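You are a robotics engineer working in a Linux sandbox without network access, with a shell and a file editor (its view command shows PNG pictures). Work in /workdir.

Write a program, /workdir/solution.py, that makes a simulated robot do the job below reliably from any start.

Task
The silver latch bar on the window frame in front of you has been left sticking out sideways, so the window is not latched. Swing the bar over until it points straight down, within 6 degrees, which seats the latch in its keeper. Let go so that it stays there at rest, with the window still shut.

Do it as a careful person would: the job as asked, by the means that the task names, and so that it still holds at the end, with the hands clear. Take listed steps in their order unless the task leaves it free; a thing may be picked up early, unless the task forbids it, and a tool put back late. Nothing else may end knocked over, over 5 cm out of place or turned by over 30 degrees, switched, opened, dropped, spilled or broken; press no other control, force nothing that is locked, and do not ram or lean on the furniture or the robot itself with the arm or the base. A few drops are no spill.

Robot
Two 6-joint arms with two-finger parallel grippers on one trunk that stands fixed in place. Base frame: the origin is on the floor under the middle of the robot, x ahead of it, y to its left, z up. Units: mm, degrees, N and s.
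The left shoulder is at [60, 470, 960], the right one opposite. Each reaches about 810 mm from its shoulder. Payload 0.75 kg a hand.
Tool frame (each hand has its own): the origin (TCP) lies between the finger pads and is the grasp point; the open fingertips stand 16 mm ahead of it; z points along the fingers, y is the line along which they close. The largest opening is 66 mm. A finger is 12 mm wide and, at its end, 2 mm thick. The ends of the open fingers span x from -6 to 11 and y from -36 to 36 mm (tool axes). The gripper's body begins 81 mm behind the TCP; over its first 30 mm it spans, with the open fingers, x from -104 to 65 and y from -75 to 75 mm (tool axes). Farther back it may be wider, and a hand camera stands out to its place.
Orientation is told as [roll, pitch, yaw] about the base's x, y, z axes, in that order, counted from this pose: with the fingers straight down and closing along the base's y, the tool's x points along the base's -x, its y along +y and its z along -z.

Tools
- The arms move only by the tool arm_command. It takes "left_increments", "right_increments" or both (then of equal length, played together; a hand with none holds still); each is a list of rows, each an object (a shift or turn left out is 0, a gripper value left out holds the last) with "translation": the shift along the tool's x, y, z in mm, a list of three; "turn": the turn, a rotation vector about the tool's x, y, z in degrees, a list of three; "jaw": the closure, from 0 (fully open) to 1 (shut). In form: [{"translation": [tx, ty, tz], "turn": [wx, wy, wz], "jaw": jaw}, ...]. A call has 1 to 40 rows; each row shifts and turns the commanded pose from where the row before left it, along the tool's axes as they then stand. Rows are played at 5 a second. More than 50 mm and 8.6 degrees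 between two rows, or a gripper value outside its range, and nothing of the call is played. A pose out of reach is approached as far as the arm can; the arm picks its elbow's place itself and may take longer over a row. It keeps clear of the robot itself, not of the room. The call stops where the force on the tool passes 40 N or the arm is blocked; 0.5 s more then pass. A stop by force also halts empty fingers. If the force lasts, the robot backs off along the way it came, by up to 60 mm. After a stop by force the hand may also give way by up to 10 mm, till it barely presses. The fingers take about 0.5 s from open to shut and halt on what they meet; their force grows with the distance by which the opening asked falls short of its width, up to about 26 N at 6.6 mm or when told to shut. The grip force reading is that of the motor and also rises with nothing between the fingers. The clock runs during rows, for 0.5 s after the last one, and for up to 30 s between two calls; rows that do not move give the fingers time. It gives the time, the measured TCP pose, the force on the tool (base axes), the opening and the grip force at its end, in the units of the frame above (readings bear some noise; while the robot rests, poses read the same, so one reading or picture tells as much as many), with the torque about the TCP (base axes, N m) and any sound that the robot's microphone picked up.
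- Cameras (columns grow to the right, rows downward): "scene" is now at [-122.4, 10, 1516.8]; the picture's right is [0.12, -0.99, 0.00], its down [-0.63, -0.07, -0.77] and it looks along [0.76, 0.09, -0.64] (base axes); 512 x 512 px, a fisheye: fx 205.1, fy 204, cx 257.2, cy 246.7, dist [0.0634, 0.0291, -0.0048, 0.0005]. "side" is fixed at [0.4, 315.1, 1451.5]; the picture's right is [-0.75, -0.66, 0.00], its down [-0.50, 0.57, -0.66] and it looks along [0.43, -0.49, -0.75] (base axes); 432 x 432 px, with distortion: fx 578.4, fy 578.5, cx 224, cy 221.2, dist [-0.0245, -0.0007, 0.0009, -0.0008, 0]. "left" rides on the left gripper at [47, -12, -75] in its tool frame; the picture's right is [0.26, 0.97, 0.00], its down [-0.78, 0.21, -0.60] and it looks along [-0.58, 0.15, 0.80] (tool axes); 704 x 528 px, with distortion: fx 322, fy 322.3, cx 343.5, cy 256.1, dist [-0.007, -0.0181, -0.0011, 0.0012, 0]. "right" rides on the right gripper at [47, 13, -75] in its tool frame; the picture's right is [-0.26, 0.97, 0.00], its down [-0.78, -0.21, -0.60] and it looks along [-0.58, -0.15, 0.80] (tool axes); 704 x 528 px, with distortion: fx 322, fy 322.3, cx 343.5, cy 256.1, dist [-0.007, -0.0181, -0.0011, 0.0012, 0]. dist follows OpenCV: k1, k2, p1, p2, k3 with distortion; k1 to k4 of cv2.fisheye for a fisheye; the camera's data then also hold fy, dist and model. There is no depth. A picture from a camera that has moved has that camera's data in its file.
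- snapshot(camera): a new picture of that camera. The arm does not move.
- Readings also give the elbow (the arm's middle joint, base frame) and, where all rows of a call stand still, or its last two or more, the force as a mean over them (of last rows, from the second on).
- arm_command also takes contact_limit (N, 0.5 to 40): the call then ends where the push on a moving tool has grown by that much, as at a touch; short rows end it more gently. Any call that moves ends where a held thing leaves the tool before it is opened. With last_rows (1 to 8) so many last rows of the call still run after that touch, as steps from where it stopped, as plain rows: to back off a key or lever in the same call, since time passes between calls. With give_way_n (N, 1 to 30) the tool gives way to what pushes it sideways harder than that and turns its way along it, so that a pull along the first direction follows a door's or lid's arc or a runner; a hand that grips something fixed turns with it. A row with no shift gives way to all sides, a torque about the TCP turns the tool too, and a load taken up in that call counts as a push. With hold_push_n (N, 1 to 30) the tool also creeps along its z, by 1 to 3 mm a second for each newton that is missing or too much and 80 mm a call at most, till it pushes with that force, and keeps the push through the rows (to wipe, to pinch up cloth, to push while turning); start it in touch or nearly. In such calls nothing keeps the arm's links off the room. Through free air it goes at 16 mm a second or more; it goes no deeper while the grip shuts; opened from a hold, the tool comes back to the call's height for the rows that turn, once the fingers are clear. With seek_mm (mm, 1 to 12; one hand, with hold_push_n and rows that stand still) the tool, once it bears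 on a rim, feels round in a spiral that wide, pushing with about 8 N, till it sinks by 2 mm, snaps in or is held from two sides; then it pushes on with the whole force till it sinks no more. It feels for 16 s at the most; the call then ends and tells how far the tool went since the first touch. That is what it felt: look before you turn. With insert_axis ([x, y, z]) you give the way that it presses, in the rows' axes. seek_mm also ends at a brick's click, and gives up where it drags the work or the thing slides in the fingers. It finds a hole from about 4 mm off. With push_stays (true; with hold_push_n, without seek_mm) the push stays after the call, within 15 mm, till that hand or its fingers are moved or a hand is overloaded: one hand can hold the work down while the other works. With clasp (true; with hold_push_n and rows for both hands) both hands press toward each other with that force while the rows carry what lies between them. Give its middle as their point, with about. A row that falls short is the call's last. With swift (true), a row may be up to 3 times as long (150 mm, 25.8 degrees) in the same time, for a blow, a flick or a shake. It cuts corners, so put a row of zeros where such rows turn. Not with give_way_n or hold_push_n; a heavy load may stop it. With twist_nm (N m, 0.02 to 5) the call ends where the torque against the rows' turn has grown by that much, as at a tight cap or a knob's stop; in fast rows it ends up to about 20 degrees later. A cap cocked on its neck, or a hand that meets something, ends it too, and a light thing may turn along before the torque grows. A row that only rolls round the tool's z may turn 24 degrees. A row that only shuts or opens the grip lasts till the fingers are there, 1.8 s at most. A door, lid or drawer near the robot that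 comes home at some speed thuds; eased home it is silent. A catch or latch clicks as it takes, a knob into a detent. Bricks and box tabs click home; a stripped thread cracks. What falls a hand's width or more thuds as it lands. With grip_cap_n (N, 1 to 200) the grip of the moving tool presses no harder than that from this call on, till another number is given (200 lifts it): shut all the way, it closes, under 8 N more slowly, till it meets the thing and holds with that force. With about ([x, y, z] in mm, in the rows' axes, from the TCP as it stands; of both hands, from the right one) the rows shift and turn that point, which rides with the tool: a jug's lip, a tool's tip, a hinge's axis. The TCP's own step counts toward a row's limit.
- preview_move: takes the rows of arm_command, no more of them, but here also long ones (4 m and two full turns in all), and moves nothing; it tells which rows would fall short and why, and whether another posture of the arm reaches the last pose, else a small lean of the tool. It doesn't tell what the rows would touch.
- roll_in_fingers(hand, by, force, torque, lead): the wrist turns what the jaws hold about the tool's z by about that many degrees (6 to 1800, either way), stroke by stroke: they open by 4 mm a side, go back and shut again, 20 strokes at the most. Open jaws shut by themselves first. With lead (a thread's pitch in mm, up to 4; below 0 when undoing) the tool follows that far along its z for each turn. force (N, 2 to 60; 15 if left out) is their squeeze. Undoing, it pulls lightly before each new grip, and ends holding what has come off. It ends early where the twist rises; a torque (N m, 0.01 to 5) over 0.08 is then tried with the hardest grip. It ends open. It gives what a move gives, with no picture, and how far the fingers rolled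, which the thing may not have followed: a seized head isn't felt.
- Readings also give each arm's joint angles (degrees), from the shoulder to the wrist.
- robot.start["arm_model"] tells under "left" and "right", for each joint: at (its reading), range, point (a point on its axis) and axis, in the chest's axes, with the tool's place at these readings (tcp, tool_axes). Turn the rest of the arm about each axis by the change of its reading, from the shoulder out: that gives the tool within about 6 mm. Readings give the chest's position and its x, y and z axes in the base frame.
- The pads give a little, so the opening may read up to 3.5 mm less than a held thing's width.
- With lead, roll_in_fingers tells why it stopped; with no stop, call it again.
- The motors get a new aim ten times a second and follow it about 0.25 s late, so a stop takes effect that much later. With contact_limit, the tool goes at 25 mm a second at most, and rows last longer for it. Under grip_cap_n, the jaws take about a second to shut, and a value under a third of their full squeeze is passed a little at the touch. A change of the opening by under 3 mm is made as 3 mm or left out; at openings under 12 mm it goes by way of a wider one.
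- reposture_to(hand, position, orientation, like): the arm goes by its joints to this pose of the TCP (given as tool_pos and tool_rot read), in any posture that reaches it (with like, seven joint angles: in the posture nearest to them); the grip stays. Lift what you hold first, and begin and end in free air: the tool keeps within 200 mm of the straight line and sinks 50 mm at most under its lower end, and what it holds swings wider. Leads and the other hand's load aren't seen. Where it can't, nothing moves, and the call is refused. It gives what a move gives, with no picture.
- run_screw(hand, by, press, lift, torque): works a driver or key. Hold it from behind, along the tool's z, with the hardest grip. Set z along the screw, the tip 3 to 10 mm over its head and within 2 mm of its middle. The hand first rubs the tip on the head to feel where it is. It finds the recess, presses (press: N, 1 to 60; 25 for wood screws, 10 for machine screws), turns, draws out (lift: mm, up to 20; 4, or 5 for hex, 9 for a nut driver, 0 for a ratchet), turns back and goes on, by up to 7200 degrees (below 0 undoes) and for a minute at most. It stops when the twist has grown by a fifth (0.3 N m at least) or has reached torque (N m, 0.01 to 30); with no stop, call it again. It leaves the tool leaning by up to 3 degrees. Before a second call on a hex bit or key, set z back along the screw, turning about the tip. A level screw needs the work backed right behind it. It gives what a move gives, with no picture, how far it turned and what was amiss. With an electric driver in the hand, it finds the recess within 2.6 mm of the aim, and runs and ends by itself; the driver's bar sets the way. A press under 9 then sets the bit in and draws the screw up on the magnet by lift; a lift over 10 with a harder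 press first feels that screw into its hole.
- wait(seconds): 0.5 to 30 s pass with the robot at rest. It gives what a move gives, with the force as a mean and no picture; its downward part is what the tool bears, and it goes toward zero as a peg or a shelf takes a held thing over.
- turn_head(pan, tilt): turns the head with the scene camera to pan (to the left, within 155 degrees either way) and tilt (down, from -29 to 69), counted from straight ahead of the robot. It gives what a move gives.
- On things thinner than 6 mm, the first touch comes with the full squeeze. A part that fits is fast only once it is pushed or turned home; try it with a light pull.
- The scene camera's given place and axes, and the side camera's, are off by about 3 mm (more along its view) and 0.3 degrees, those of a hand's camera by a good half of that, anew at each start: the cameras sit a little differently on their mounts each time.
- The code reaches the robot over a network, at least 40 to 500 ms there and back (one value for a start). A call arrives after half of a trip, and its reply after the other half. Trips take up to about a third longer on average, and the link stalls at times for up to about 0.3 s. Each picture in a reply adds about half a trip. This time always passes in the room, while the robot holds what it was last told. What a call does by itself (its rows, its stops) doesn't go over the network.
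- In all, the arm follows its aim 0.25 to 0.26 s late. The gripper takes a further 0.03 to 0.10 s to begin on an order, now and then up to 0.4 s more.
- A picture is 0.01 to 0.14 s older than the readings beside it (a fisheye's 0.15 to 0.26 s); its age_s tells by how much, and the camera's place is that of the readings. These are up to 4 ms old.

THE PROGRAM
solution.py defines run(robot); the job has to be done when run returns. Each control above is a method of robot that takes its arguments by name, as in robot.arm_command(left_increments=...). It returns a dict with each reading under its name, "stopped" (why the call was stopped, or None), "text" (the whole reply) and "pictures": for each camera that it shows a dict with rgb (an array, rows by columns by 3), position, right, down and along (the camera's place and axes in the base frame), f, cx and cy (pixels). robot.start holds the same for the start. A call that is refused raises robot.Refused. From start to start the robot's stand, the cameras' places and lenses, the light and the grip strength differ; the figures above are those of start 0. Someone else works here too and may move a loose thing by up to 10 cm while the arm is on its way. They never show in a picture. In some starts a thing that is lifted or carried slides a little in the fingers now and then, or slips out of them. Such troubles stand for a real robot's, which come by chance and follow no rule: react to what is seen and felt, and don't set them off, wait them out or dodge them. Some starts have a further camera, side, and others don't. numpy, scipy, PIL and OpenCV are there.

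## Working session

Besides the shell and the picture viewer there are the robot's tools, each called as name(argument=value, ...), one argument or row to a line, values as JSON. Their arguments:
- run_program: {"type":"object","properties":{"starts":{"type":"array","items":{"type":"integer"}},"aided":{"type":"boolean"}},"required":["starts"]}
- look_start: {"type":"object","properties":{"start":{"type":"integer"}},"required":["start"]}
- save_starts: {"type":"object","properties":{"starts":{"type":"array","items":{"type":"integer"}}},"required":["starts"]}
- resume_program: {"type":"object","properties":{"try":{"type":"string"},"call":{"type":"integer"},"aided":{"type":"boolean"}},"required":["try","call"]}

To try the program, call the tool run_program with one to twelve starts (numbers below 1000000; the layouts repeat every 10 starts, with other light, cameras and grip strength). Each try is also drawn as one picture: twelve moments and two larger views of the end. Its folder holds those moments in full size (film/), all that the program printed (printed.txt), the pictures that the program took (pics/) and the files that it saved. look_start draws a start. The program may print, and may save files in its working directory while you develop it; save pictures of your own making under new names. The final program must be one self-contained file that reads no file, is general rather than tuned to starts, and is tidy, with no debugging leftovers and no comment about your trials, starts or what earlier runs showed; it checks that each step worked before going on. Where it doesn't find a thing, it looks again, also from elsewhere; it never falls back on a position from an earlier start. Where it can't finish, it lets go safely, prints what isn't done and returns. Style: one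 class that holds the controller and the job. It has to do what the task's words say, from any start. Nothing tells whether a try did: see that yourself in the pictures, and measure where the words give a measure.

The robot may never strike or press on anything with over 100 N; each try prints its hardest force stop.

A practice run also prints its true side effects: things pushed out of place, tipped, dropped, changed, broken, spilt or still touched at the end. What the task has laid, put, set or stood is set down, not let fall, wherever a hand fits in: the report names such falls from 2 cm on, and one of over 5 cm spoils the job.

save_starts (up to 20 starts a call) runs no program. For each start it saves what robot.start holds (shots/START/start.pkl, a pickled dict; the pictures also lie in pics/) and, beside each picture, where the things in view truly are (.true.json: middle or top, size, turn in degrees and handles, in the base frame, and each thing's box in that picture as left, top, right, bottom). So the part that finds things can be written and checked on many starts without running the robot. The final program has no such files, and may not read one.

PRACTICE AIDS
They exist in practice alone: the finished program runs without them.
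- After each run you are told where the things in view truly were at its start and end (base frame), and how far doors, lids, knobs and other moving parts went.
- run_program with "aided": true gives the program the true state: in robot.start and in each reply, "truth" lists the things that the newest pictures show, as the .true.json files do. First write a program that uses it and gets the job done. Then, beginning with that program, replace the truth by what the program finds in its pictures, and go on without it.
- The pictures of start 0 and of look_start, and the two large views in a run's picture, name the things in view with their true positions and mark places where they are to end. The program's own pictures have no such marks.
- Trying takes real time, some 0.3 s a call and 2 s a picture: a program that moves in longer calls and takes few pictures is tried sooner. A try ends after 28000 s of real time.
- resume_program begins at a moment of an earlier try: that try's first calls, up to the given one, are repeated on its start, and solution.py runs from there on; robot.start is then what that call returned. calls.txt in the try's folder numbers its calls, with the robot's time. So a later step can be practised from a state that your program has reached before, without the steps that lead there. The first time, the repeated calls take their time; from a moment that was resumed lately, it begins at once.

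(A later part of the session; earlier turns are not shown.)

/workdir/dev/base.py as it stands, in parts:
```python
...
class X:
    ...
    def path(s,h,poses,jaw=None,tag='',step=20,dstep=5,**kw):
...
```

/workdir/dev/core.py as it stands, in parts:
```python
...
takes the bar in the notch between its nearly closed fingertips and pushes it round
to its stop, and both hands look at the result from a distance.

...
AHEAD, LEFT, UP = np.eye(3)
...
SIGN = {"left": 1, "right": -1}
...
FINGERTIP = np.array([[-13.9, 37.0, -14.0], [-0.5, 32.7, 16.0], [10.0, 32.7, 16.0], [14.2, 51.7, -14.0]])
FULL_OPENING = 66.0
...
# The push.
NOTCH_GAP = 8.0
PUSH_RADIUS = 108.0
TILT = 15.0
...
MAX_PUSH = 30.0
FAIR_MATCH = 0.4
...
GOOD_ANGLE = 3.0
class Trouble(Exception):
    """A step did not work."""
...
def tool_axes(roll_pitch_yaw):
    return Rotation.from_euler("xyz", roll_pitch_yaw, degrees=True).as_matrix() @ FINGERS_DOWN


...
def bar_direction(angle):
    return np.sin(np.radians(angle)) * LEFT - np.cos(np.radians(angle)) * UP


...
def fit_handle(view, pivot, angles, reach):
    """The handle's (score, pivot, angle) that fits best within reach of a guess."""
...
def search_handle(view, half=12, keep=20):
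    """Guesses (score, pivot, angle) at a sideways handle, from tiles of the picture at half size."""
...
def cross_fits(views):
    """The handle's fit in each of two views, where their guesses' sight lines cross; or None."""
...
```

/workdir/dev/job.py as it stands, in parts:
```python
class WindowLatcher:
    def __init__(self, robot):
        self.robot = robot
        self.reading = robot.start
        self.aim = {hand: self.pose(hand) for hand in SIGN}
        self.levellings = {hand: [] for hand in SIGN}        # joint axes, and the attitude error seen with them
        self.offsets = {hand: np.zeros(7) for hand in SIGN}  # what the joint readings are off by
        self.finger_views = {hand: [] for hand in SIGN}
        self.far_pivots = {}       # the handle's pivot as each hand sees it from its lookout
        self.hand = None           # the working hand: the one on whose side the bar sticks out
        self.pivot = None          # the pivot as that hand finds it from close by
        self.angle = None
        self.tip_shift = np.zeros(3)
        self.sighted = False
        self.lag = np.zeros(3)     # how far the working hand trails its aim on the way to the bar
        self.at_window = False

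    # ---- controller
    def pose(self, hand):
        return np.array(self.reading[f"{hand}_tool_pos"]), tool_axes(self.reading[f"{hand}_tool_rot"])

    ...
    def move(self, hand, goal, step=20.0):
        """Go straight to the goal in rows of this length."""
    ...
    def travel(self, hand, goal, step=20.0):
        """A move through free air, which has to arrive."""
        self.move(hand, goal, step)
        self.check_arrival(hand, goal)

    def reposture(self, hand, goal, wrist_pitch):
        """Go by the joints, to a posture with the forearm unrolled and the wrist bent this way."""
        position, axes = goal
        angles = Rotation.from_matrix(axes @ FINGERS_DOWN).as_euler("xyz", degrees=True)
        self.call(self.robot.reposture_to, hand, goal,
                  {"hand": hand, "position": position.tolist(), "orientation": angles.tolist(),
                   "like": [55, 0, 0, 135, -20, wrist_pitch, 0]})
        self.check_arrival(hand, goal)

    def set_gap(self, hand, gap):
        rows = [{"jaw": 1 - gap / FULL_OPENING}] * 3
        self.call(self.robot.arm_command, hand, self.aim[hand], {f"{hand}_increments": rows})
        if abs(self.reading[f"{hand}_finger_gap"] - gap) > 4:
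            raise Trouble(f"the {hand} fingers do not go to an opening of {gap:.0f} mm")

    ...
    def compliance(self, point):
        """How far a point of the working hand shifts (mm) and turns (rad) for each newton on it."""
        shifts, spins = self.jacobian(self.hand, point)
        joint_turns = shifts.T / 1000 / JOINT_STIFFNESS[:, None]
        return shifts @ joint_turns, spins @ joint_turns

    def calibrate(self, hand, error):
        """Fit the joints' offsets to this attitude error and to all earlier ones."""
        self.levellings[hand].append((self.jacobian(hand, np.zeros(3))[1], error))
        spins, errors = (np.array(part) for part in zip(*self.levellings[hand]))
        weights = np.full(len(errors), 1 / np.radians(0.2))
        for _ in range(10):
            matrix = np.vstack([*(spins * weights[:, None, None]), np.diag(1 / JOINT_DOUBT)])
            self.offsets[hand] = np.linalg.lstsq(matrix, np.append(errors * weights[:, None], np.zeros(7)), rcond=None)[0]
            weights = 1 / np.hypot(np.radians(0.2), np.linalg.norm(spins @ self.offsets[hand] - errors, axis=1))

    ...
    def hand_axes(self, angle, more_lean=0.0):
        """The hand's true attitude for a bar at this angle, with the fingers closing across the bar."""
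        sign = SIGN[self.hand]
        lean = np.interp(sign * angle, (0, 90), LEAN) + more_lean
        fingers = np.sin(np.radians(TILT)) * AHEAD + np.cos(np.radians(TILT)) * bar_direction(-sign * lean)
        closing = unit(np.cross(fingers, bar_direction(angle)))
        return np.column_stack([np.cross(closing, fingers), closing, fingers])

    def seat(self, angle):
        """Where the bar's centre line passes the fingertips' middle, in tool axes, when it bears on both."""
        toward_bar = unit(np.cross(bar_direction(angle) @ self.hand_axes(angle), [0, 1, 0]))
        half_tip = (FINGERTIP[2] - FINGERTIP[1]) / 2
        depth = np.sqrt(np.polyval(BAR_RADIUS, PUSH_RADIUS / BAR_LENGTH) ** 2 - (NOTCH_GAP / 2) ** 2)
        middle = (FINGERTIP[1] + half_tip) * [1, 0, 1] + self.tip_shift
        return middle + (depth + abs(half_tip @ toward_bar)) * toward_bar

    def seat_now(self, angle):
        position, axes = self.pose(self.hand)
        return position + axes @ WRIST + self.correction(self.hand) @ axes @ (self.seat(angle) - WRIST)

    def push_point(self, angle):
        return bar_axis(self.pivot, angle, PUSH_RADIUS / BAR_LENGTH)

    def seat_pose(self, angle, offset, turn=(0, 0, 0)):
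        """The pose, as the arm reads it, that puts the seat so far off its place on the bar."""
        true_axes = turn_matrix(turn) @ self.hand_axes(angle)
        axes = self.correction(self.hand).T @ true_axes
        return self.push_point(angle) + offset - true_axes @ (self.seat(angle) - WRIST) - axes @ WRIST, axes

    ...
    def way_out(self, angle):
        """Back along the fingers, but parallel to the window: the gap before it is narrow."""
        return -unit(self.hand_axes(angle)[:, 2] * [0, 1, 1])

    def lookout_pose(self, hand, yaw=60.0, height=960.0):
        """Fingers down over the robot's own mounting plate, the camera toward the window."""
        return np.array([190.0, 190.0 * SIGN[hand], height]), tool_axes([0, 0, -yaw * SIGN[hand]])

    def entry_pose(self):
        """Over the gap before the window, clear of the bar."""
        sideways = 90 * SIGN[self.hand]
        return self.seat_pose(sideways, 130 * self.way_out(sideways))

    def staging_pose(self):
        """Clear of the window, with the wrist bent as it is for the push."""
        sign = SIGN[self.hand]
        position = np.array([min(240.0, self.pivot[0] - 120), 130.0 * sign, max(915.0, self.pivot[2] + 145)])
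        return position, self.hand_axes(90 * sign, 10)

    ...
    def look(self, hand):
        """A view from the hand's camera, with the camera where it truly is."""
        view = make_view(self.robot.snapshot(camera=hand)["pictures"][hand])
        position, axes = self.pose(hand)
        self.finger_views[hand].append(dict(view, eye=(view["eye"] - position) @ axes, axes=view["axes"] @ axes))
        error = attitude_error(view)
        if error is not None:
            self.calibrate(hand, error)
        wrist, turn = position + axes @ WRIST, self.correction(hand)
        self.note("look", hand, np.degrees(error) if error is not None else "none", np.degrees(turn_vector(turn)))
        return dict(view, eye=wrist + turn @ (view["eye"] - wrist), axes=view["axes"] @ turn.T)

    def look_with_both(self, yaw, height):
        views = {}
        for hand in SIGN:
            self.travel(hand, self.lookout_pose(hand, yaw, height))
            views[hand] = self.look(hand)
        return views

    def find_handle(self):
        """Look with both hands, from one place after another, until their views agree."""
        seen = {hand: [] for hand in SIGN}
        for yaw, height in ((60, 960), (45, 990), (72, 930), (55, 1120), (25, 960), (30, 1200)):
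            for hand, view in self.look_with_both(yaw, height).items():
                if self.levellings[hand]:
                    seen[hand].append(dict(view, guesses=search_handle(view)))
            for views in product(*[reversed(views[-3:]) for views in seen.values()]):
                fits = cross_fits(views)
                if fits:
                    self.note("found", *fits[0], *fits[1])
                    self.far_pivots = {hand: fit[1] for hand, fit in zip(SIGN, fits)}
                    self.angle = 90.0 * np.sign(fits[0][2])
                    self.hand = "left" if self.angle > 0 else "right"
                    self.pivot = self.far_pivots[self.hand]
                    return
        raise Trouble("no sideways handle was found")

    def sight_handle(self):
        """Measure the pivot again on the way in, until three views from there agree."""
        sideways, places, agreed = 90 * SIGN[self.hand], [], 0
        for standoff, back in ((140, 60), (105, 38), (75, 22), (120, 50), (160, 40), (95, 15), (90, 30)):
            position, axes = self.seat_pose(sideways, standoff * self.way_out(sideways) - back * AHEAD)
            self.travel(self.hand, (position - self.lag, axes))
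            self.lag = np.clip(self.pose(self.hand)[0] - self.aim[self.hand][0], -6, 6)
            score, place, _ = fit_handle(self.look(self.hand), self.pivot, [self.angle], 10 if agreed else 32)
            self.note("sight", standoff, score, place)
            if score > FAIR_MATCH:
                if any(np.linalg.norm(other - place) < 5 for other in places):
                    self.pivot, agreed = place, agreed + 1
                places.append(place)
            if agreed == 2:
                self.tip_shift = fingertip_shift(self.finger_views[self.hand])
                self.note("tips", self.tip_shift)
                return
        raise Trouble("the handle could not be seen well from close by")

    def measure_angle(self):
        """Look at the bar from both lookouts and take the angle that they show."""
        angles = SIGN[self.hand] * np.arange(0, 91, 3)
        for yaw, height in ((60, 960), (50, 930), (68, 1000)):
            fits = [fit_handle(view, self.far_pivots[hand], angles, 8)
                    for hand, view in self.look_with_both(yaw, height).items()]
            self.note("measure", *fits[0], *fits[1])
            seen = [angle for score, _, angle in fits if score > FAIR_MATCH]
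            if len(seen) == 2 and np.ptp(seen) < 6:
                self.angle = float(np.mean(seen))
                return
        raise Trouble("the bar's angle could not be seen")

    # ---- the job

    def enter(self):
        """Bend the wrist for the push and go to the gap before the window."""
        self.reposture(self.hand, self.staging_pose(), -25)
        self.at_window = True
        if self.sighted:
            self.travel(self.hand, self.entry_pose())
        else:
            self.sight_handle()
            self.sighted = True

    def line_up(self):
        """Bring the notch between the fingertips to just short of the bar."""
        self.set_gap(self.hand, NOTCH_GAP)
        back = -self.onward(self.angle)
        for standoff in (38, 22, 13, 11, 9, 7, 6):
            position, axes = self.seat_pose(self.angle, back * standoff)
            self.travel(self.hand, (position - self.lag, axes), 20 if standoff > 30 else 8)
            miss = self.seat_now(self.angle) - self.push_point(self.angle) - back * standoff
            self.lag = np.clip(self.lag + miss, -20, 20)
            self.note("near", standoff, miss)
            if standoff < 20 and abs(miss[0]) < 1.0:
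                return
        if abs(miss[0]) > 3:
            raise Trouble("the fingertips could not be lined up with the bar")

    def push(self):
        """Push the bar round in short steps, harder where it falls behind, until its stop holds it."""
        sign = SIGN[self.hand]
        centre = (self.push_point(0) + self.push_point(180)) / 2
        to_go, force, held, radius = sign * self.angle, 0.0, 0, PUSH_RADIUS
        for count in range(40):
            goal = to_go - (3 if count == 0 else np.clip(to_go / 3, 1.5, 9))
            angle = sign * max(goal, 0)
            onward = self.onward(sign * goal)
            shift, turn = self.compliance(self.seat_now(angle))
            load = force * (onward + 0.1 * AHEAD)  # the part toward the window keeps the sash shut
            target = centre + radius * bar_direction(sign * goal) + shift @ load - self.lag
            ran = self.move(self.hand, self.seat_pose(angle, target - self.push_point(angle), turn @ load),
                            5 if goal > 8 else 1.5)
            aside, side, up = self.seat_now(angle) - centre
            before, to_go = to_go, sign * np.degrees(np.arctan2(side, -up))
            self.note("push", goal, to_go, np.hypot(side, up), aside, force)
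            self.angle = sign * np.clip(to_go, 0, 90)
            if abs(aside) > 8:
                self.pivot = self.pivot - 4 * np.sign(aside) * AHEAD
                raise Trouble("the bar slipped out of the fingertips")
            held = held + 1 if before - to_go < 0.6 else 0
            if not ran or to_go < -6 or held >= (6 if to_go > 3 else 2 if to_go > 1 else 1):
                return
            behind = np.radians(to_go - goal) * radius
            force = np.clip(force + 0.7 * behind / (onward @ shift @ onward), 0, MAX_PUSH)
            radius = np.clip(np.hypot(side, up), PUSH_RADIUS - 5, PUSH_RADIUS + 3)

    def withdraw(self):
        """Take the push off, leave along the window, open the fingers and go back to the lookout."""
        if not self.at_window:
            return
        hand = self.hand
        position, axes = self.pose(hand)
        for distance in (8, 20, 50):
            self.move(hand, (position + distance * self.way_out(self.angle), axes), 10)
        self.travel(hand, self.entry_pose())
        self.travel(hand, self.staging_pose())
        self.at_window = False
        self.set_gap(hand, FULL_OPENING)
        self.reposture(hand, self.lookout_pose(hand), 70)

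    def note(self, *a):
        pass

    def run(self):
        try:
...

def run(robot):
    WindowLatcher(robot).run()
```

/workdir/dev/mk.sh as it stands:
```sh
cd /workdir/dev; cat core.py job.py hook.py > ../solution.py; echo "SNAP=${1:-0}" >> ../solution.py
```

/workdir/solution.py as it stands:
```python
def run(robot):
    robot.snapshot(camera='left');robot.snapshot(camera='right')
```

```bash
cd /workdir/dev && cp job.py job_v2.py && cp core.py core_v2.py && python3 - <<'EOF'
s=open('job.py').read()
def rep(a,b):
    global s
    assert s.count(a)==1,a
    s=s.replace(a,b)
rep('''        self.far_pivots = {}       # the handle's pivot as each hand sees it from its lookout
        self.hand = None           # the working hand: the one on whose side the bar sticks out
        self.pivot = None          # the pivot as that hand finds it from close by
        self.angle = None
        self.tip_shift = np.zeros(3)
        self.sighted = False
        self.lag = np.zeros(3)     # how far the working hand trails its aim on the way to the bar
        self.at_window = False
''','''        self.hand = None           # the working hand: the one on whose side the bar sticks out
        self.watcher = None        # the other hand, whose camera checks the work
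        self.pivot = None          # the handle's pivot as the working hand finds it
        self.watched_pivot = None  # the pivot as the other hand sees it
        self.angle = None
        self.tip_shift = None      # how far the fingertips lie from where the hand's camera expects them
        self.lag = np.zeros(3)     # how far the working hand trails its aim on the way to the bar
''')
rep('''    def reposture(self, hand, goal, wrist_pitch):
        """Go by the joints, to a posture with the forearm unrolled and the wrist bent this way."""
''','''    def reposture(self, hand, goal, joint_angles):
        """Go by the joints, to the posture nearest to these angles."""
''')
rep('''                  {"hand": hand, "position": position.tolist(), "orientation": angles.tolist(),
                   "like": [55, 0, 0, 135, -20, wrist_pitch, 0]})
''','''                  {"hand": hand, "position": position.tolist(), "orientation": angles.tolist(), "like": joint_angles})
''')
rep('''            self.offsets[hand] = np.linalg.lstsq(matrix, np.append(errors * weights[:, None], np.zeros(7)), rcond=None)[0]
''','''            wanted = np.append(errors * weights[:, None], np.zeros(7))
            self.offsets[hand] = np.linalg.lstsq(matrix, wanted, rcond=None)[0]
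''')
rep('''        middle = (FINGERTIP[1] + half_tip) * [1, 0, 1] + self.tip_shift
''','''        middle = (FINGERTIP[1] + half_tip) * [1, 0, 1] + (0 if self.tip_shift is None else self.tip_shift)
''')
rep('''        sign = SIGN[self.hand]
        position = np.array([min(240.0, self.pivot[0] - 120), 130.0 * sign, max(915.0, self.pivot[2] + 145)])
        return position, self.hand_axes(90 * sign, 10)
''','''        sign = SIGN[self.hand]
        x, y, z = self.pivot
        position = np.array([min(240.0, x - 120), sign * max(130.0, sign * y + 150), max(915.0, z + 145)])
        return position, self.hand_axes(90 * sign, 10)

    def watch_pose(self, aside):
        """The other hand's camera in front of the handle, where the bar shows against the plain sash."""
        sign = SIGN[self.watcher]
        x, y, z = self.watched_pivot
        return np.array([min(200.0, x - 160), y + sign * aside, max(950.0, z + 180)]), tool_axes([0, 0, -15 * sign])
''')
a=s.index('    def look_with_both');b=s.index('    def sight_handle')
s=s[:a]+'''    def find_handle(self):
        """Look with both hands, from one place after another, until their views agree."""
        seen = {hand: [] for hand in SIGN}
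        for yaw, height in ((60, 960), (45, 990), (72, 930), (55, 1120), (25, 960), (30, 1200)):
            for hand in SIGN:
                self.travel(hand, self.lookout_pose(hand, yaw, height))
                view = self.look(hand)
                if self.levellings[hand]:
                    seen[hand].append(dict(view, guesses=search_handle(view)))
            for views in product(*[reversed(views[-3:]) for views in seen.values()]):
                fits = cross_fits(views)
                if fits:
                    self.note("found", *fits[0], *fits[1])
                    pivots = {hand: fit[1] for hand, fit in zip(SIGN, fits)}
                    self.angle = 90.0 * np.sign(fits[0][2])
                    self.hand, self.watcher = ("left", "right") if self.angle > 0 else ("right", "left")
                    self.pivot, self.watched_pivot = pivots[self.hand], pivots[self.watcher]
                    return
        raise Trouble("no sideways handle was found")

'''+s[b:]
a=s.index('    def measure_angle');b=s.index('    def line_up')
s=s[:a]+'''    def measure_angle(self):
        """Look at the bar from the front, until two views show the same angle with the sash in its place."""
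        seen, agreed = [], []
        for aside in (35, 10, -10, 60, 20):
            self.travel(self.watcher, self.watch_pose(aside))
            score, place, angle = fit_handle(self.look(self.watcher), self.watched_pivot,
                                             SIGN[self.hand] * np.arange(0, 91, 3), 14)
            self.note("measure", score, place - self.watched_pivot, angle)
            if score > FAIR_MATCH:
                agreed = [(angle + other) / 2 for other in seen if abs(angle - other) < 2]
                seen.append(angle)
            if agreed:
                break
        self.travel(self.watcher, self.lookout_pose(self.watcher))
        if not agreed:
            raise Trouble("the handle is not seen clearly where it was, so it is unsure if the window is latched")
        self.angle = float(np.mean(agreed))

    # ---- the job

    def enter(self):
        """Go to the gap before the window; on the first way there, find the handle exactly."""
        if self.tip_shift is None:
            self.sight_handle()
        else:
            self.travel(self.hand, self.entry_pose())

'''+s[b:]
a=s.index('    def push(self)');b=s.index('def run(robot)')
s=s[:a]+'''    def push(self):
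        """Push the bar round in short steps, harder where it falls behind, until its stop holds it."""
        sign = SIGN[self.hand]
        centre = (self.push_point(0) + self.push_point(180)) / 2
        to_go, radius, force, stalls, ran = sign * self.angle, PUSH_RADIUS, 0.0, 0, True
        for count in range(40):
            goal = to_go - (3 if count == 0 else np.clip(to_go / 3, 1.5, 9))
            angle, onward = sign * max(goal, 0), self.onward(sign * goal)
            shift, turn = self.compliance(self.seat_now(angle))
            load = force * (onward + 0.1 * AHEAD)  # the part toward the window keeps the sash shut
            target = centre + radius * bar_direction(sign * goal) + shift @ load - self.lag
            ran = self.move(self.hand, self.seat_pose(angle, target - self.push_point(angle), turn @ load),
                            1.5 if goal < 8 and ran else 5)
            _, side, up = self.seat_now(angle) - centre
            before, to_go = to_go, sign * np.degrees(np.arctan2(side, -up))
            self.note("push", goal, to_go, np.hypot(side, up), (self.seat_now(angle) - centre)[0], force)
            self.angle = sign * np.clip(to_go, 0, 90)
            self.check_seat(angle)
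            stalls = stalls + 1 if before - to_go < 0.6 else 0
            if to_go < -6 or stalls >= stalls_allowed(to_go, ran):
                return
            behind = np.radians(to_go - goal) * radius
            force = np.clip(force + 0.7 * behind / (onward @ shift @ onward), 0, MAX_PUSH)
            radius = np.clip(np.hypot(side, up), PUSH_RADIUS - 5, PUSH_RADIUS + 3)

    def check_seat(self, angle):
        """The bar in the notch guides the hand: a slow drift corrects the pivot, a jump aside is a slip."""
        aside = (self.seat_now(angle) - self.push_point(angle)) @ AHEAD
        if abs(aside) > 7:
            self.pivot = self.pivot - 4 * np.sign(aside) * AHEAD
            raise Trouble("the bar slipped out of the fingertips")
        self.pivot = self.pivot + 0.3 * aside * AHEAD

    def withdraw(self):
        """Take the push off, leave along the window, get clear of it and open the fingers."""
        position, axes = self.pose(self.hand)
        for distance in (8, 20, 50):
            self.move(self.hand, (position + distance * self.way_out(self.angle), axes), 10)
        self.travel(self.hand, self.entry_pose())
        self.travel(self.hand, self.staging_pose())
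        self.set_gap(self.hand, FULL_OPENING)

    def note(self, *a):
        pass

    def run(self):
        try:
            self.find_handle()
            self.reposture(self.hand, self.staging_pose(), PUSH_POSTURE)
            for _ in range(4):
                try:
                    self.enter()
                    self.line_up()
                    self.push()
                except Trouble as trouble:
                    print("Backing off:", trouble)
                self.withdraw()
                self.measure_angle()
                if abs(self.angle) < GOOD_ANGLE:
                    print(f"Latched: the bar stands {abs(self.angle):.1f} degrees from straight down.")
                    return
            print(f"Not done: the bar still stands {abs(self.angle):.0f} degrees from straight down.")
        except Trouble as trouble:
            print("Not done:", trouble)


'''+s[b:]
rep('''            stalls = stalls + 1 if before - to_go < 0.6 else 0
            if to_go < -6 or stalls >= stalls_allowed(to_go, ran):
                return
''','''            stalls = stalls + 1 if before - to_go < 0.6 else 0
            if to_go > GOOD_ANGLE:
                ended = stalls >= (6 if ran else 2)
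            else:
                ended = not ran or to_go < -6 or stalls >= (2 if to_go > 1 else 1)
            if ended:
                return
''')
open('job.py','w').write(s)
s=open('core.py').read()
rep('''NOTCH_GAP = 8.0
''','''PUSH_POSTURE = [55, 0, 0, 135, -20, -25, 0]  # forearm unrolled, wrist bent back
NOTCH_GAP = 8.0
''')
rep('''to its stop, and both hands look at the result from a distance.''','''to its stop, and the other hand's camera checks the result.''')
open('core.py','w').write(s)
EOF
cat > final.sh <<'EOF'
cd /workdir/dev; python3 - <<'E'
s=open('core.py').read()+open('job.py').read()
s=s.replace('    def note(self, *a):\n        pass\n\n','')
open('../solution.py','w').write(''.join(l for l in s.splitlines(True) if 'self.note(' not in l))
E
EOF
chmod +x final.sh; ./final.sh; awk 'length>120' ../solution.py; python3 -m pyflakes ../solution.py 2>&1 | head; 
cat > retry.py <<'EOF'

_push=WindowLatcher.check_seat
_cuts=[55,14]
def _cut(self,angle):
    _push(self,angle)
    if _cuts and abs(self.angle)<_cuts[0]:
        _cuts.pop(0);raise Trouble('test cut')
WindowLatcher.check_seat=_cut
_run=run
def run(robot):
    _cuts[:]=[55,14];_run(robot)
EOF
./mk.sh 0; cat retry.py >> ../solution.py
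```

```text
python3.13: No module named pyflakes
```

run_program(
  starts=[4,5,6],
  aided=true,
)

```text
start 4: the program ran to its end; ended at 127 s after 81 calls; force stops 1, the hardest at 40 N; side effects: none; picture: runs/012_start4/film.png
truly, at the start (base frame, mm): left window handle middle [329.0, 17.0, 768.0], turned to 90.0 degrees (shut 0.0, open 90.0); left window sash middle [405.0, 420.0, 1165.0], turned to 0.0 degrees (shut 0.0, open 80.0)
truly, at the end (base frame, mm): left window handle middle [329.0, -25.0, 727.0], turned to 0.0 degrees (shut 0.0, open 90.0); left window sash middle [405.0, 420.0, 1165.0], turned to 0.0 degrees (shut 0.0, open 80.0)
truly, parts that move: left window handle turns from 0 (shut) to 90 (open) degrees: 90 at the start, -0 to 90 on the way, 0 at the end; left window sash turns from 0 (shut) to 80 (open) degrees: 0 at the start, 0 to 0 on the way, 0 at the end
Backing off: test cut
Backing off: test cut
  !! 70 ['stopped in row 2 (left hand): the force on the tool passed its limit at 40 N (the readings are from after the stop); the commanded pose is now the m
Latched: the bar stands 0.1 degrees from straight down.

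start 5: the program ran to its end; ended at 187 s after 94 calls; force stops 6, the hardest at 44 N; side effects: none; picture: runs/012_start5/film.png
truly, at the start (base frame, mm): left window handle middle [329.0, -33.0, 768.0], turned to 90.0 degrees (shut 0.0, open 90.0); left window sash middle [405.0, 370.0, 1165.0], turned to 0.0 degrees (shut 0.0, open 80.0)
truly, at the end (base frame, mm): left window handle middle [329.0, -68.0, 727.0], turned to 9.5 degrees (shut 0.0, open 90.0); left window sash middle [405.0, 370.0, 1165.0], turned to 0.0 degrees (shut 0.0, open 80.0)
truly, parts that move: left window handle turns from 0 (shut) to 90 (open) degrees: 90 at the start, 9.5 to 90 on the way, 9.5 at the end; left window sash turns from 0 (shut) to 80 (open) degrees: 0 at the start, 0 to 0.1 on the way, 0 at the end
  !! 21 ['stopped in row 3 (left hand): the force on the tool passed its limit at 40 N (the readings are from after the stop); the commanded pose is now the m
  !! 22 ['stopped in row 6 (left hand): the force on the tool passed its limit at 40 N (the readings are from after the stop); the commanded pose is now the m
  !! 23 ['stopped in row 7 (left hand): the force on the tool passed its limit at 40 N (the readings are from after the stop); the commanded pose is now the m
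  !! 24 ['stopped in row 1 (left hand): the held thing left the tool; the commanded pose is now the measured one']
  !! 40 ['stopped in row 5 (left hand): the force on the tool passed its limit at 40 N (the readings are from after the stop); the commanded pose is now the m
  !! 41 ['stopped in row 4 (left hand): the force on the tool passed its limit at 44 N (the readings are from after the stop); the commanded pose is now the m
  !! 42 ['stopped in row 1 (left hand): the held thing left the tool; the commanded pose is now the measured one']
  !! 58 ['stopped in row 4 (left hand): the force on the tool passed its limit at 40 N (the readings are from after the stop); the commanded pose is now the m
Backing off: test cut
  !! 61 ['stopped in row 3 (left hand): the held thing left the tool; the commanded pose is now the measured one']
Backing off: test cut
  !! 84 ['stopped in row 2 (left hand): the held thing left the tool; the commanded pose is now the measured one']
Not done: the bar still stands 9 degrees from straight down.

start 6: the program ran to its end; ended at 123 s after 80 calls; force stops 1, the hardest at 40 N; side effects: none; picture: runs/012_start6/film.png
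truly, at the start (base frame, mm): left window handle middle [379.0, -33.0, 768.0], turned to 90.0 degrees (shut 0.0, open 90.0); left window sash middle [455.0, 370.0, 1165.0], turned to 0.0 degrees (shut 0.0, open 80.0)
truly, at the end (base frame, mm): left window handle middle [379.0, -75.0, 727.0], turned to 0.0 degrees (shut 0.0, open 90.0); left window sash middle [455.0, 370.0, 1165.0], turned to 0.0 degrees (shut 0.0, open 80.0)
truly, parts that move: left window handle turns from 0 (shut) to 90 (open) degrees: 90 at the start, -0 to 90 on the way, 0 at the end; left window sash turns from 0 (shut) to 80 (open) degrees: 0 at the start, 0 to 0 on the way, 0 at the end
Backing off: test cut
Backing off: test cut
  !! 69 ['stopped in row 2 (left hand): the force on the tool passed its limit at 40 N (the readings are from after the stop); the commanded pose is now the m
Latched: the bar stands 0.3 degrees from straight down.
```

```bash
cd /workdir && cut -c1-170 runs/012_start5/notes.txt
```

```text
2 look left [-0.9 -3.   2.2] [-0.9 -3.   2.2]
4 look right [ 0.1 -2.7  2. ] [ 0.1 -2.6  2. ]
4 found 0.71 [374.1 -67.9 765.3] 90.0 0.88 [370.2 -78.1 769.9] 90.0
7 look left [-1.6  1.4 -0.7] [-1.6  1.4 -0.8]
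7 sight 140 0.74 [372.8 -66.6 767.2]
9 look left [-1.8  1.3 -0.8] [-1.8  1.2 -0.7]
9 sight 105 0.79 [373.9 -66.5 768. ]
11 look left [-1.8  1.2 -0.6] [-1.9  1.2 -0.6]
11 sight 75 0.7 [374.2 -65.7 768.5]
11 tips [-1.   0.9  0. ]
13 near 38 [-0.7  1.8 -1. ] | F [-6.2, 8.9, 4.5] 12 gap 8.2 q [ 24 -50 -12] T [90.0]
14 near 22 [ 1.1  0.1 -0.4] | F [-4.0, 9.0, 6.8] 12 gap 8.2 q [ 27 -44 -13] T [90.0]
15 near 13 [1.1 0.  0.7] | F [-4.3, 8.0, 7.2] 12 gap 8.2 q [ 28 -40 -14] T [90.0]
16 near 11 [-0.9 -0.8 -0.4] | F [-4.4, 7.1, 6.8] 11 gap 8.2 q [ 29 -41 -14] T [90.0]
17 push 87.0 91.5 103.1 0.56 0.0 | F [-4.2, 4.6, 12.2] 14 gap 8.3 q [ 31 -35 -17] T [89.8]
18 push 82.5 87.2 99.9 1.9 2.8 | F [-8.2, 12.9, 19.1] 24 gap 9.1 q [ 32 -33 -18] T [85.6]
19 push 78.2 82.0 99.7 2.4 5.8 | F [-3.3, 8.2, 18.6] 21 gap 9.2 q [ 34 -30 -20] T [80.4]
20 push 73.0 75.4 99.9 1.5 8.5 | F [-3.6, 7.8, 19.2] 21 gap 9.1 q [ 36 -29 -22] T [73.8]
  !! 21 ['stopped in row 3 (left hand): the force on the tool passed its limit at 40 N (the readings are from after the stop); the commanded pose is now the measured one'
21 push 66.4 69.9 98.6 1.0 10.5 | F [-2.6, 4.4, 2.0] 5 gap 9.4 q [ 39 -28 -24] T [68.1]
  !! 22 ['stopped in row 6 (left hand): the force on the tool passed its limit at 40 N (the readings are from after the stop); the commanded pose is now the measured one'
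22 push 60.9 69.6 95.4 1.7 14.0 | F [-1.5, 3.3, 1.1] 4 gap 11.2 q [ 39 -26 -25] T [68.0]
  !! 23 ['stopped in row 7 (left hand): the force on the tool passed its limit at 40 N (the readings are from after the stop); the commanded pose is now the measured one'
23 push 60.6 69.5 95.1 1.7 24.9 | F [-3.6, 6.0, 3.9] 8 gap 11.3 q [ 39 -26 -25] T [68.0]
  !! 24 ['stopped in row 1 (left hand): the held thing left the tool; the commanded pose is now the measured one']
31 look right [ 0.2 -2.7  1.9] [ 0.2 -2.7  1.9]
31 measure 0.59 [  9.7   3.  -17.8] 69.6
33 look right [ 0.2 -3.5  1.9] [ 0.3 -2.7  1.9]
33 measure 0.69 [-1.3  1.   0.9] 67.8
37 near 38 [ 3.9 -6.8 13.5] | F [-4.4, 7.6, 7.6] 12 gap 9.0 q [ 31 -31 -24] T [68.0]
38 near 22 [-1.2  1.6 -3.6] | F [-4.7, 7.8, 8.8] 13 gap 9.0 q [ 36 -27 -26] T [68.0]
39 near 13 [ 0.2 -1.8  2.2] | F [-5.3, 9.0, 8.0] 13 gap 9.0 q [ 37 -27 -26] T [68.0]
  !! 40 ['stopped in row 5 (left hand): the force on the tool passed its limit at 40 N (the readings are from after the stop); the commanded pose is now the measured one'
40 push 65.7 69.4 105.6 0.42 0.0 | F [-2.9, 5.7, 4.0] 8 gap 11.4 q [ 39 -26 -28] T [68.0]
  !! 41 ['stopped in row 4 (left hand): the force on the tool passed its limit at 44 N (the readings are from after the stop); the commanded pose is now the measured one'
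41 push 60.4 69.4 104.9 0.42 4.0 | F [-2.9, 6.7, 2.2] 8 gap 11.3 q [ 40 -25 -28] T [67.8]
  !! 42 ['stopped in row 1 (left hand): the held thing left the tool; the commanded pose is now the measured one']
49 look right [ 0.2 -2.   2. ] [ 0.2 -2.6  2. ]
49 measure 0.59 [  9.7   2.2 -14.2] 67.0
51 look right [ 0.2 -3.2  1.9] [ 0.3 -2.7  1.9]
51 measure 0.72 [ 1.4  1.2 -3.7] 68.0
55 near 38 [2.9 0.3 0.6] | F [-4.6, 7.2, 7.4] 11 gap 8.6 q [ 33 -28 -27] T [67.9]
56 near 22 [-2.1  1.3 -2. ] | F [-6.1, 8.9, 5.7] 12 gap 8.6 q [ 36 -27 -27] T [67.9]
57 near 13 [-0.6 -0.2  1.1] | F [-3.9, 8.7, 8.3] 13 gap 8.6 q [ 37 -27 -27] T [67.9]
  !! 58 ['stopped in row 4 (left hand): the force on the tool passed its limit at 40 N (the readings are from after the stop); the commanded pose is now the measured one'
58 push 64.5 69.2 104.1 0.3 0.0 | F [-1.3, 3.4, 2.2] 4 gap 11.8 q [ 40 -25 -28] T [67.9]
59 push 60.2 61.2 104.2 2.4 5.5 | F [-5.9, 12.9, 18.9] 24 gap 10.6 q [ 42 -24 -29] T [59.6]
60 push 52.2 52.4 103.4 2.7 6.8 | F [-5.3, 13.5, 18.6] 24 gap 10.2 q [ 46 -22 -31] T [50.6]
  !! 61 ['stopped in row 3 (left hand): the held thing left the tool; the commanded pose is now the measured one']
68 look right [ 0.2 -1.7  2. ] [ 0.2 -2.6  2. ]
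68 measure 0.59 [ 3.3  1.4 -4.4] 50.2
70 look right [ 0.2 -3.3  1.9] [ 0.3 -2.7  1.9]
70 measure 0.78 [ 1.2  1.3 -1.3] 50.6
74 near 38 [ 0.  -1.9  3.7] | F [-3.3, 6.4, 8.7] 11 gap 9.0 q [ 40 -25 -33] T [50.5]
75 near 22 [-0.9  1.2 -3.7] | F [-4.9, 7.5, 8.2] 12 gap 9.0 q [ 44 -24 -34] T [50.5]
76 near 13 [ 1.1 -0.3 -0.7] | F [-4.1, 8.8, 7.5] 12 gap 9.0 q [ 45 -24 -33] T [50.5]
77 near 11 [-0.2 -0.1  0.5] | F [-2.8, 6.6, 8.4] 11 gap 9.0 q [ 45 -23 -33] T [50.5]
78 push 47.4 48.8 107.5 1.4 0.0 | F [-10.0, 17.8, 17.0] 27 gap 9.6 q [ 48 -22 -33] T [46.9]
79 push 39.8 41.1 107.1 1.6 2.8 | F [-7.3, 16.7, 17.8] 25 gap 9.8 q [ 50 -22 -33] T [39.3]
80 push 32.1 32.2 106.8 2.1 5.8 | F [-6.6, 18.9, 15.3] 25 gap 10.0 q [ 54 -21 -35] T [30.4]
81 push 23.2 24.1 106.7 2.2 6.2 | F [-5.6, 21.3, 16.7] 28 gap 10.0 q [ 56 -20 -35] T [22.3]
82 push 16.1 15.6 106.2 2.6 7.7 | F [-8.1, 22.6, 16.9] 29 gap 10.1 q [ 58 -20 -35] T [13.9]
83 push 10.4 11.4 105.7 2.7 7.1 | F [-8.3, 24.3, 15.0] 30 gap 10.0 q [ 59 -19 -36] T [9.7]
  !! 84 ['stopped in row 2 (left hand): the held thing left the tool; the commanded pose is now the measured one']
91 look right [ 0.2 -0.2  2. ] [ 0.2 -2.6  2. ]
91 measure 0.73 [  5.9   2.4 -11.4] 8.7
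93 look right [ 0.2 -3.2  1.9] [ 0.3 -2.7  1.9]
93 measure 0.74 [  6.6   1.3 -11.2] 8.5
```

View /workdir/runs/012_start5/film.png

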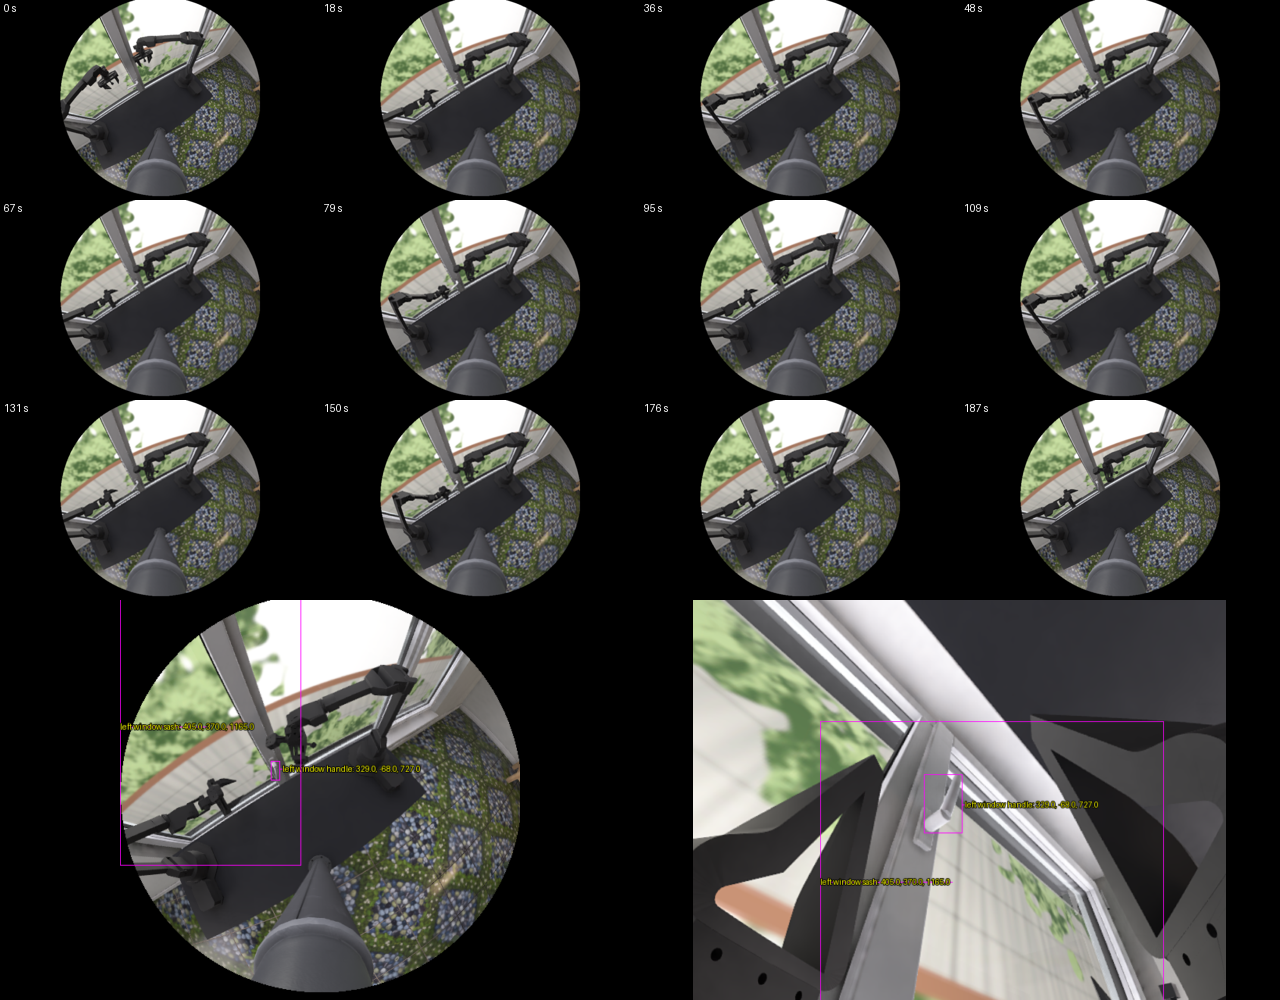

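```bash
cd /workdir && python3 - <<'EOF'
import pickle,glob
log=pickle.load(open('runs/012_start5/log.pkl','rb'))
print(log[20][1].get('truth'))
for tag,r,_ in log[14:62]:
    t={x['name'][12:]:x['now'] for x in r.get('truth') or []}
    print(tag,t,r.get('left_ft_force'),r.get('left_wrist_torque'),[l for l in r['text'].split('\n') if 'sound' in l or 'heard' in l])
EOF
grep -h "sash turns" -r runs/*/*.txt | head -3; ls runs/012_start5
```

```text
[{'name': 'left window handle', 'centre': [327.0, -36.0, 752.0], 'handles': [[319.0, 0.0, 738.0]], 'moves': 'turns', 'axis': [1.0, 0.0, 0.0], 'pivot': [361.0, -74.0, 768.0], 'now': 68.1, 'shut_open': [0.0, 90.0]}]
15_arm_command {'handle': 90.0} [-4.3, 8.0, 7.2] [0.38, 0.01, 0.05] []
16_arm_command {'handle': 90.0} [-4.4, 7.1, 6.8] [0.23, -0.03, 0.02] []
17_arm_command {'handle': 89.8} [-4.2, 4.6, 12.2] [0.39, -0.06, 0.04] []
18_arm_command {'handle': 85.6} [-8.2, 12.9, 19.1] [0.34, -0.05, -0.02] []
19_arm_command {'handle': 80.4} [-3.3, 8.2, 18.6] [0.27, -0.1, 0.01] []
20_arm_command {'handle': 73.8} [-3.6, 7.8, 19.2] [0.34, -0.15, -0.01] []
21_arm_command {'handle': 68.1} [-2.6, 4.4, 2.0] [-0.25, -0.08, -0.01] []
22_arm_command {'handle': 68.0} [-1.5, 3.3, 1.1] [-0.32, -0.08, 0.01] []
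23_arm_command {'handle': 68.0} [-3.6, 6.0, 3.9] [-0.27, -0.06, 0.03] []
24_arm_command {'handle': 68.0} [-2.2, 1.1, -0.9] [-0.23, 0.0, 0.07] []
25_arm_command {'handle': 68.0} [7.4, -9.2, -12.3] [0.39, 0.09, 0.02] []
26_arm_command {'handle': 68.0} [5.9, -9.1, -11.9] [0.36, 0.03, 0.13] []
27_arm_command {'handle': 68.0, 'sash': 0.1} [8.7, -7.6, -7.7] [-0.25, 0.17, -0.17] []
28_arm_command {'handle': 68.0, 'sash': 0.1} [7.7, -9.0, -6.2] [0.37, -0.03, 0.08] []
29_arm_command {'handle': 68.0, 'sash': 0.1} [6.6, -9.2, -3.9] [0.39, 0.01, 0.05] []
30_arm_command {'handle': 68.0, 'sash': 0.1} [5.5, -6.8, -4.3] [0.32, -0.04, 0.04] []
31_right {'handle': 68.0, 'sash': 0.1} None None []
32_arm_command {'handle': 68.0, 'sash': 0.1} [5.3, -6.7, -4.2] [0.28, 0.0, 0.03] []
33_right {'handle': 68.0, 'sash': 0.1} None None []
34_arm_command {'handle': 68.0, 'sash': 0.1} [4.1, -5.1, -4.4] [0.22, 0.0, 0.04] []
35_arm_command {'handle': 68.0, 'sash': 0.1} [-8.3, 6.3, 1.9] [-0.25, 0.16, -0.2] []
36_arm_command {'handle': 68.0, 'sash': 0.1} [-7.2, 6.0, 3.2] [-0.02, 0.01, -0.07] []
37_arm_command {'handle': 68.0} [-4.4, 7.6, 7.6] [0.39, 0.06, 0.0] []
38_arm_command {'handle': 68.0} [-4.7, 7.8, 8.8] [0.41, 0.08, -0.01] []
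39_arm_command {'handle': 68.0} [-5.3, 9.0, 8.0] [-0.19, -0.09, -0.14] []
40_arm_command {'handle': 68.0} [-2.9, 5.7, 4.0] [-0.13, -0.03, 0.03] []
41_arm_command {'handle': 67.8} [-2.9, 6.7, 2.2] [-0.33, -0.02, -0.01] []
42_arm_command {'handle': 67.9} [-2.0, 2.0, -1.4] [-0.32, -0.09, -0.01] []
43_arm_command {'handle': 67.9} [3.7, -8.4, -14.3] [-0.36, -0.05, 0.0] []
44_arm_command {'handle': 67.9} [5.1, -7.2, -12.7] [-0.06, -0.02, 0.07] []
45_arm_command {'handle': 67.9, 'sash': 0.1} [9.0, -9.9, -8.2] [-0.25, 0.17, -0.14] []
46_arm_command {'handle': 67.9, 'sash': 0.1} [8.9, -10.6, -6.4] [0.34, -0.07, 0.08] []
47_arm_command {'handle': 67.9, 'sash': 0.1} [6.1, -8.7, -4.1] [0.36, -0.02, 0.12] []
48_arm_command {'handle': 67.9, 'sash': 0.1} [5.2, -8.0, -4.6] [0.32, 0.0, 0.11] []
49_right {'handle': 67.9, 'sash': 0.1} None None []
50_arm_command {'handle': 67.9, 'sash': 0.1} [5.4, -6.0, -4.2] [0.26, -0.02, 0.08] []
51_right {'handle': 67.9, 'sash': 0.1} None None []
52_arm_command {'handle': 67.9, 'sash': 0.1} [2.7, -4.9, -4.4] [0.21, -0.03, 0.05] []
53_arm_command {'handle': 67.9, 'sash': 0.1} [-8.5, 7.3, 2.6] [-0.26, 0.17, -0.16] []
54_arm_command {'handle': 67.9, 'sash': 0.1} [-7.3, 7.1, 2.3] [-0.13, 0.06, -0.08] []
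55_arm_command {'handle': 67.9} [-4.6, 7.2, 7.4] [0.37, 0.06, 0.0] []
56_arm_command {'handle': 67.9} [-6.1, 8.9, 5.7] [-0.27, -0.05, 0.04] []
57_arm_command {'handle': 67.9} [-3.9, 8.7, 8.3] [-0.22, -0.13, -0.16] []
58_arm_command {'handle': 67.9} [-1.3, 3.4, 2.2] [-0.29, -0.08, 0.0] []
59_arm_command {'handle': 59.6} [-5.9, 12.9, 18.9] [0.34, 0.04, 0.0] []
60_arm_command {'handle': 50.6} [-5.3, 13.5, 18.6] [0.37, 0.05, -0.03] []
61_arm_command {'handle': 50.5} [-3.4, 4.1, 0.3] [-0.39, -0.1, 0.0] []
62_arm_command {'handle': 50.5} [5.5, -8.8, -12.4] [0.38, 0.08, 0.09] []
calls.txt
film
film.png
log.pkl
notes.txt
pics
printed.txt
solution.py
```

```bash
cd /workdir && python3 - <<'EOF'
import pickle,glob,sys,numpy as np
sys.path.insert(0,'dev')
for d in sorted(glob.glob('runs/00[67]_*')+glob.glob('runs/012_*')):
    log=pickle.load(open(d+'/log.pkl','rb'));o=[]
    for tag,r,_ in log:
        t=[x for x in r.get('truth') or [] if 'handle' in x['name']]
        if t and 40<t[0]['now']<89.9 and 'left_ft_force' in r: o.append('%.0f:%.0f(%.0f)'%(t[0]['now'],t[0]['pivot'][0],r['left_ft_force'][0]))
    print(d[5:],' '.join(o[:9]))
exec(open('dev/core.py').read()+open('dev/job.py').read())
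np.set_printoptions(precision=2,suppress=True)
class R: pass
r=R();r.start=pickle.load(open('shots/5/start.pkl','rb'))
w=WindowLatcher(r);w.hand='left'
log=pickle.load(open('runs/012_start5/log.pkl','rb'))
for k in (19,82):
    w.reading=dict(r.start,**log[k][1]);C=w.compliance(w.seat_now(70))[0];print(C,'\nK',np.linalg.inv(C))
EOF
```

```text
006_start0 85:413(-9) 77:413(-8) 68:413(-8) 58:413(-9) 50:413(-7) 42:413(-8)
006_start1 83:363(-11) 74:363(-12) 65:363(-9) 56:363(-8) 47:363(-8)
006_start2 82:363(-11) 70:363(-10) 60:363(-9) 50:363(-11) 42:363(-10)
007_start10 90:413(-9) 85:413(-8) 77:413(-11) 70:413(-12) 62:413(-9) 53:413(-8) 44:413(-10)
007_start11 89:363(-5) 84:363(-8) 77:363(-6) 70:363(-6) 62:363(-6) 54:362(-6) 45:362(-6)
007_start12 90:363(-3) 84:363(-9) 77:363(-7) 70:363(-5) 62:363(-6) 53:363(-5) 45:363(-5)
007_start3 85:413(-6) 79:413(-5) 72:412(-5) 64:412(-3) 56:412(-3) 48:412(-5)
007_start4 90:363(-6) 83:363(-10) 76:363(-9) 68:363(-8) 60:363(-6) 52:363(-8) 43:363(-7)
007_start5 90:363(-4) 84:363(-8) 77:363(-6) 70:363(-2) 62:363(-2) 54:362(-3) 44:362(-2)
007_start6 84:413(-9) 76:413(-8) 68:413(-8) 60:413(-7) 52:413(-8) 43:413(-8)
007_start7 83:363(-9) 75:363(-8) 67:363(-8) 58:363(-6) 49:363(-6)
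007_start8 84:363(-7) 78:363(-5) 71:363(-4) 63:363(-4) 55:363(-5) 46:363(-4)
007_start9 85:413(-11) 79:413(-9) 71:413(-8) 64:413(-6) 55:413(-7) 46:413(-6)
012_start4 90:363(-5) 83:363(-9) 75:363(-8) 67:363(-7) 59:363(-7) 50:363(-5) 50:363(2) 50:363(5) 50:363(6)
012_start5 90:363(-4) 86:363(-8) 80:363(-3) 74:362(-4) 68:361(-3) 68:361(-2) 68:361(-4) 68:361(-2) 68:361(7)
012_start6 83:413(-11) 76:413(-9) 68:413(-8) 60:413(-8) 52:413(-10) 52:413(4) 52:413(7) 52:413(8) 52:413(10)
[[ 1.88  0.32  0.76]
 [ 0.32  1.87 -1.49]
 [ 0.76 -1.49  2.33]] 
K [[ 1.09 -0.97 -0.98]
 [-0.97  1.95  1.56]
 [-0.98  1.56  1.75]]
[[ 2.55  0.44  0.96]
 [ 0.44  1.91 -1.79]
 [ 0.96 -1.79  2.92]] 
K [[ 1.08 -1.37 -1.19]
 [-1.37  2.97  2.27]
 [-1.19  2.27  2.12]]
```

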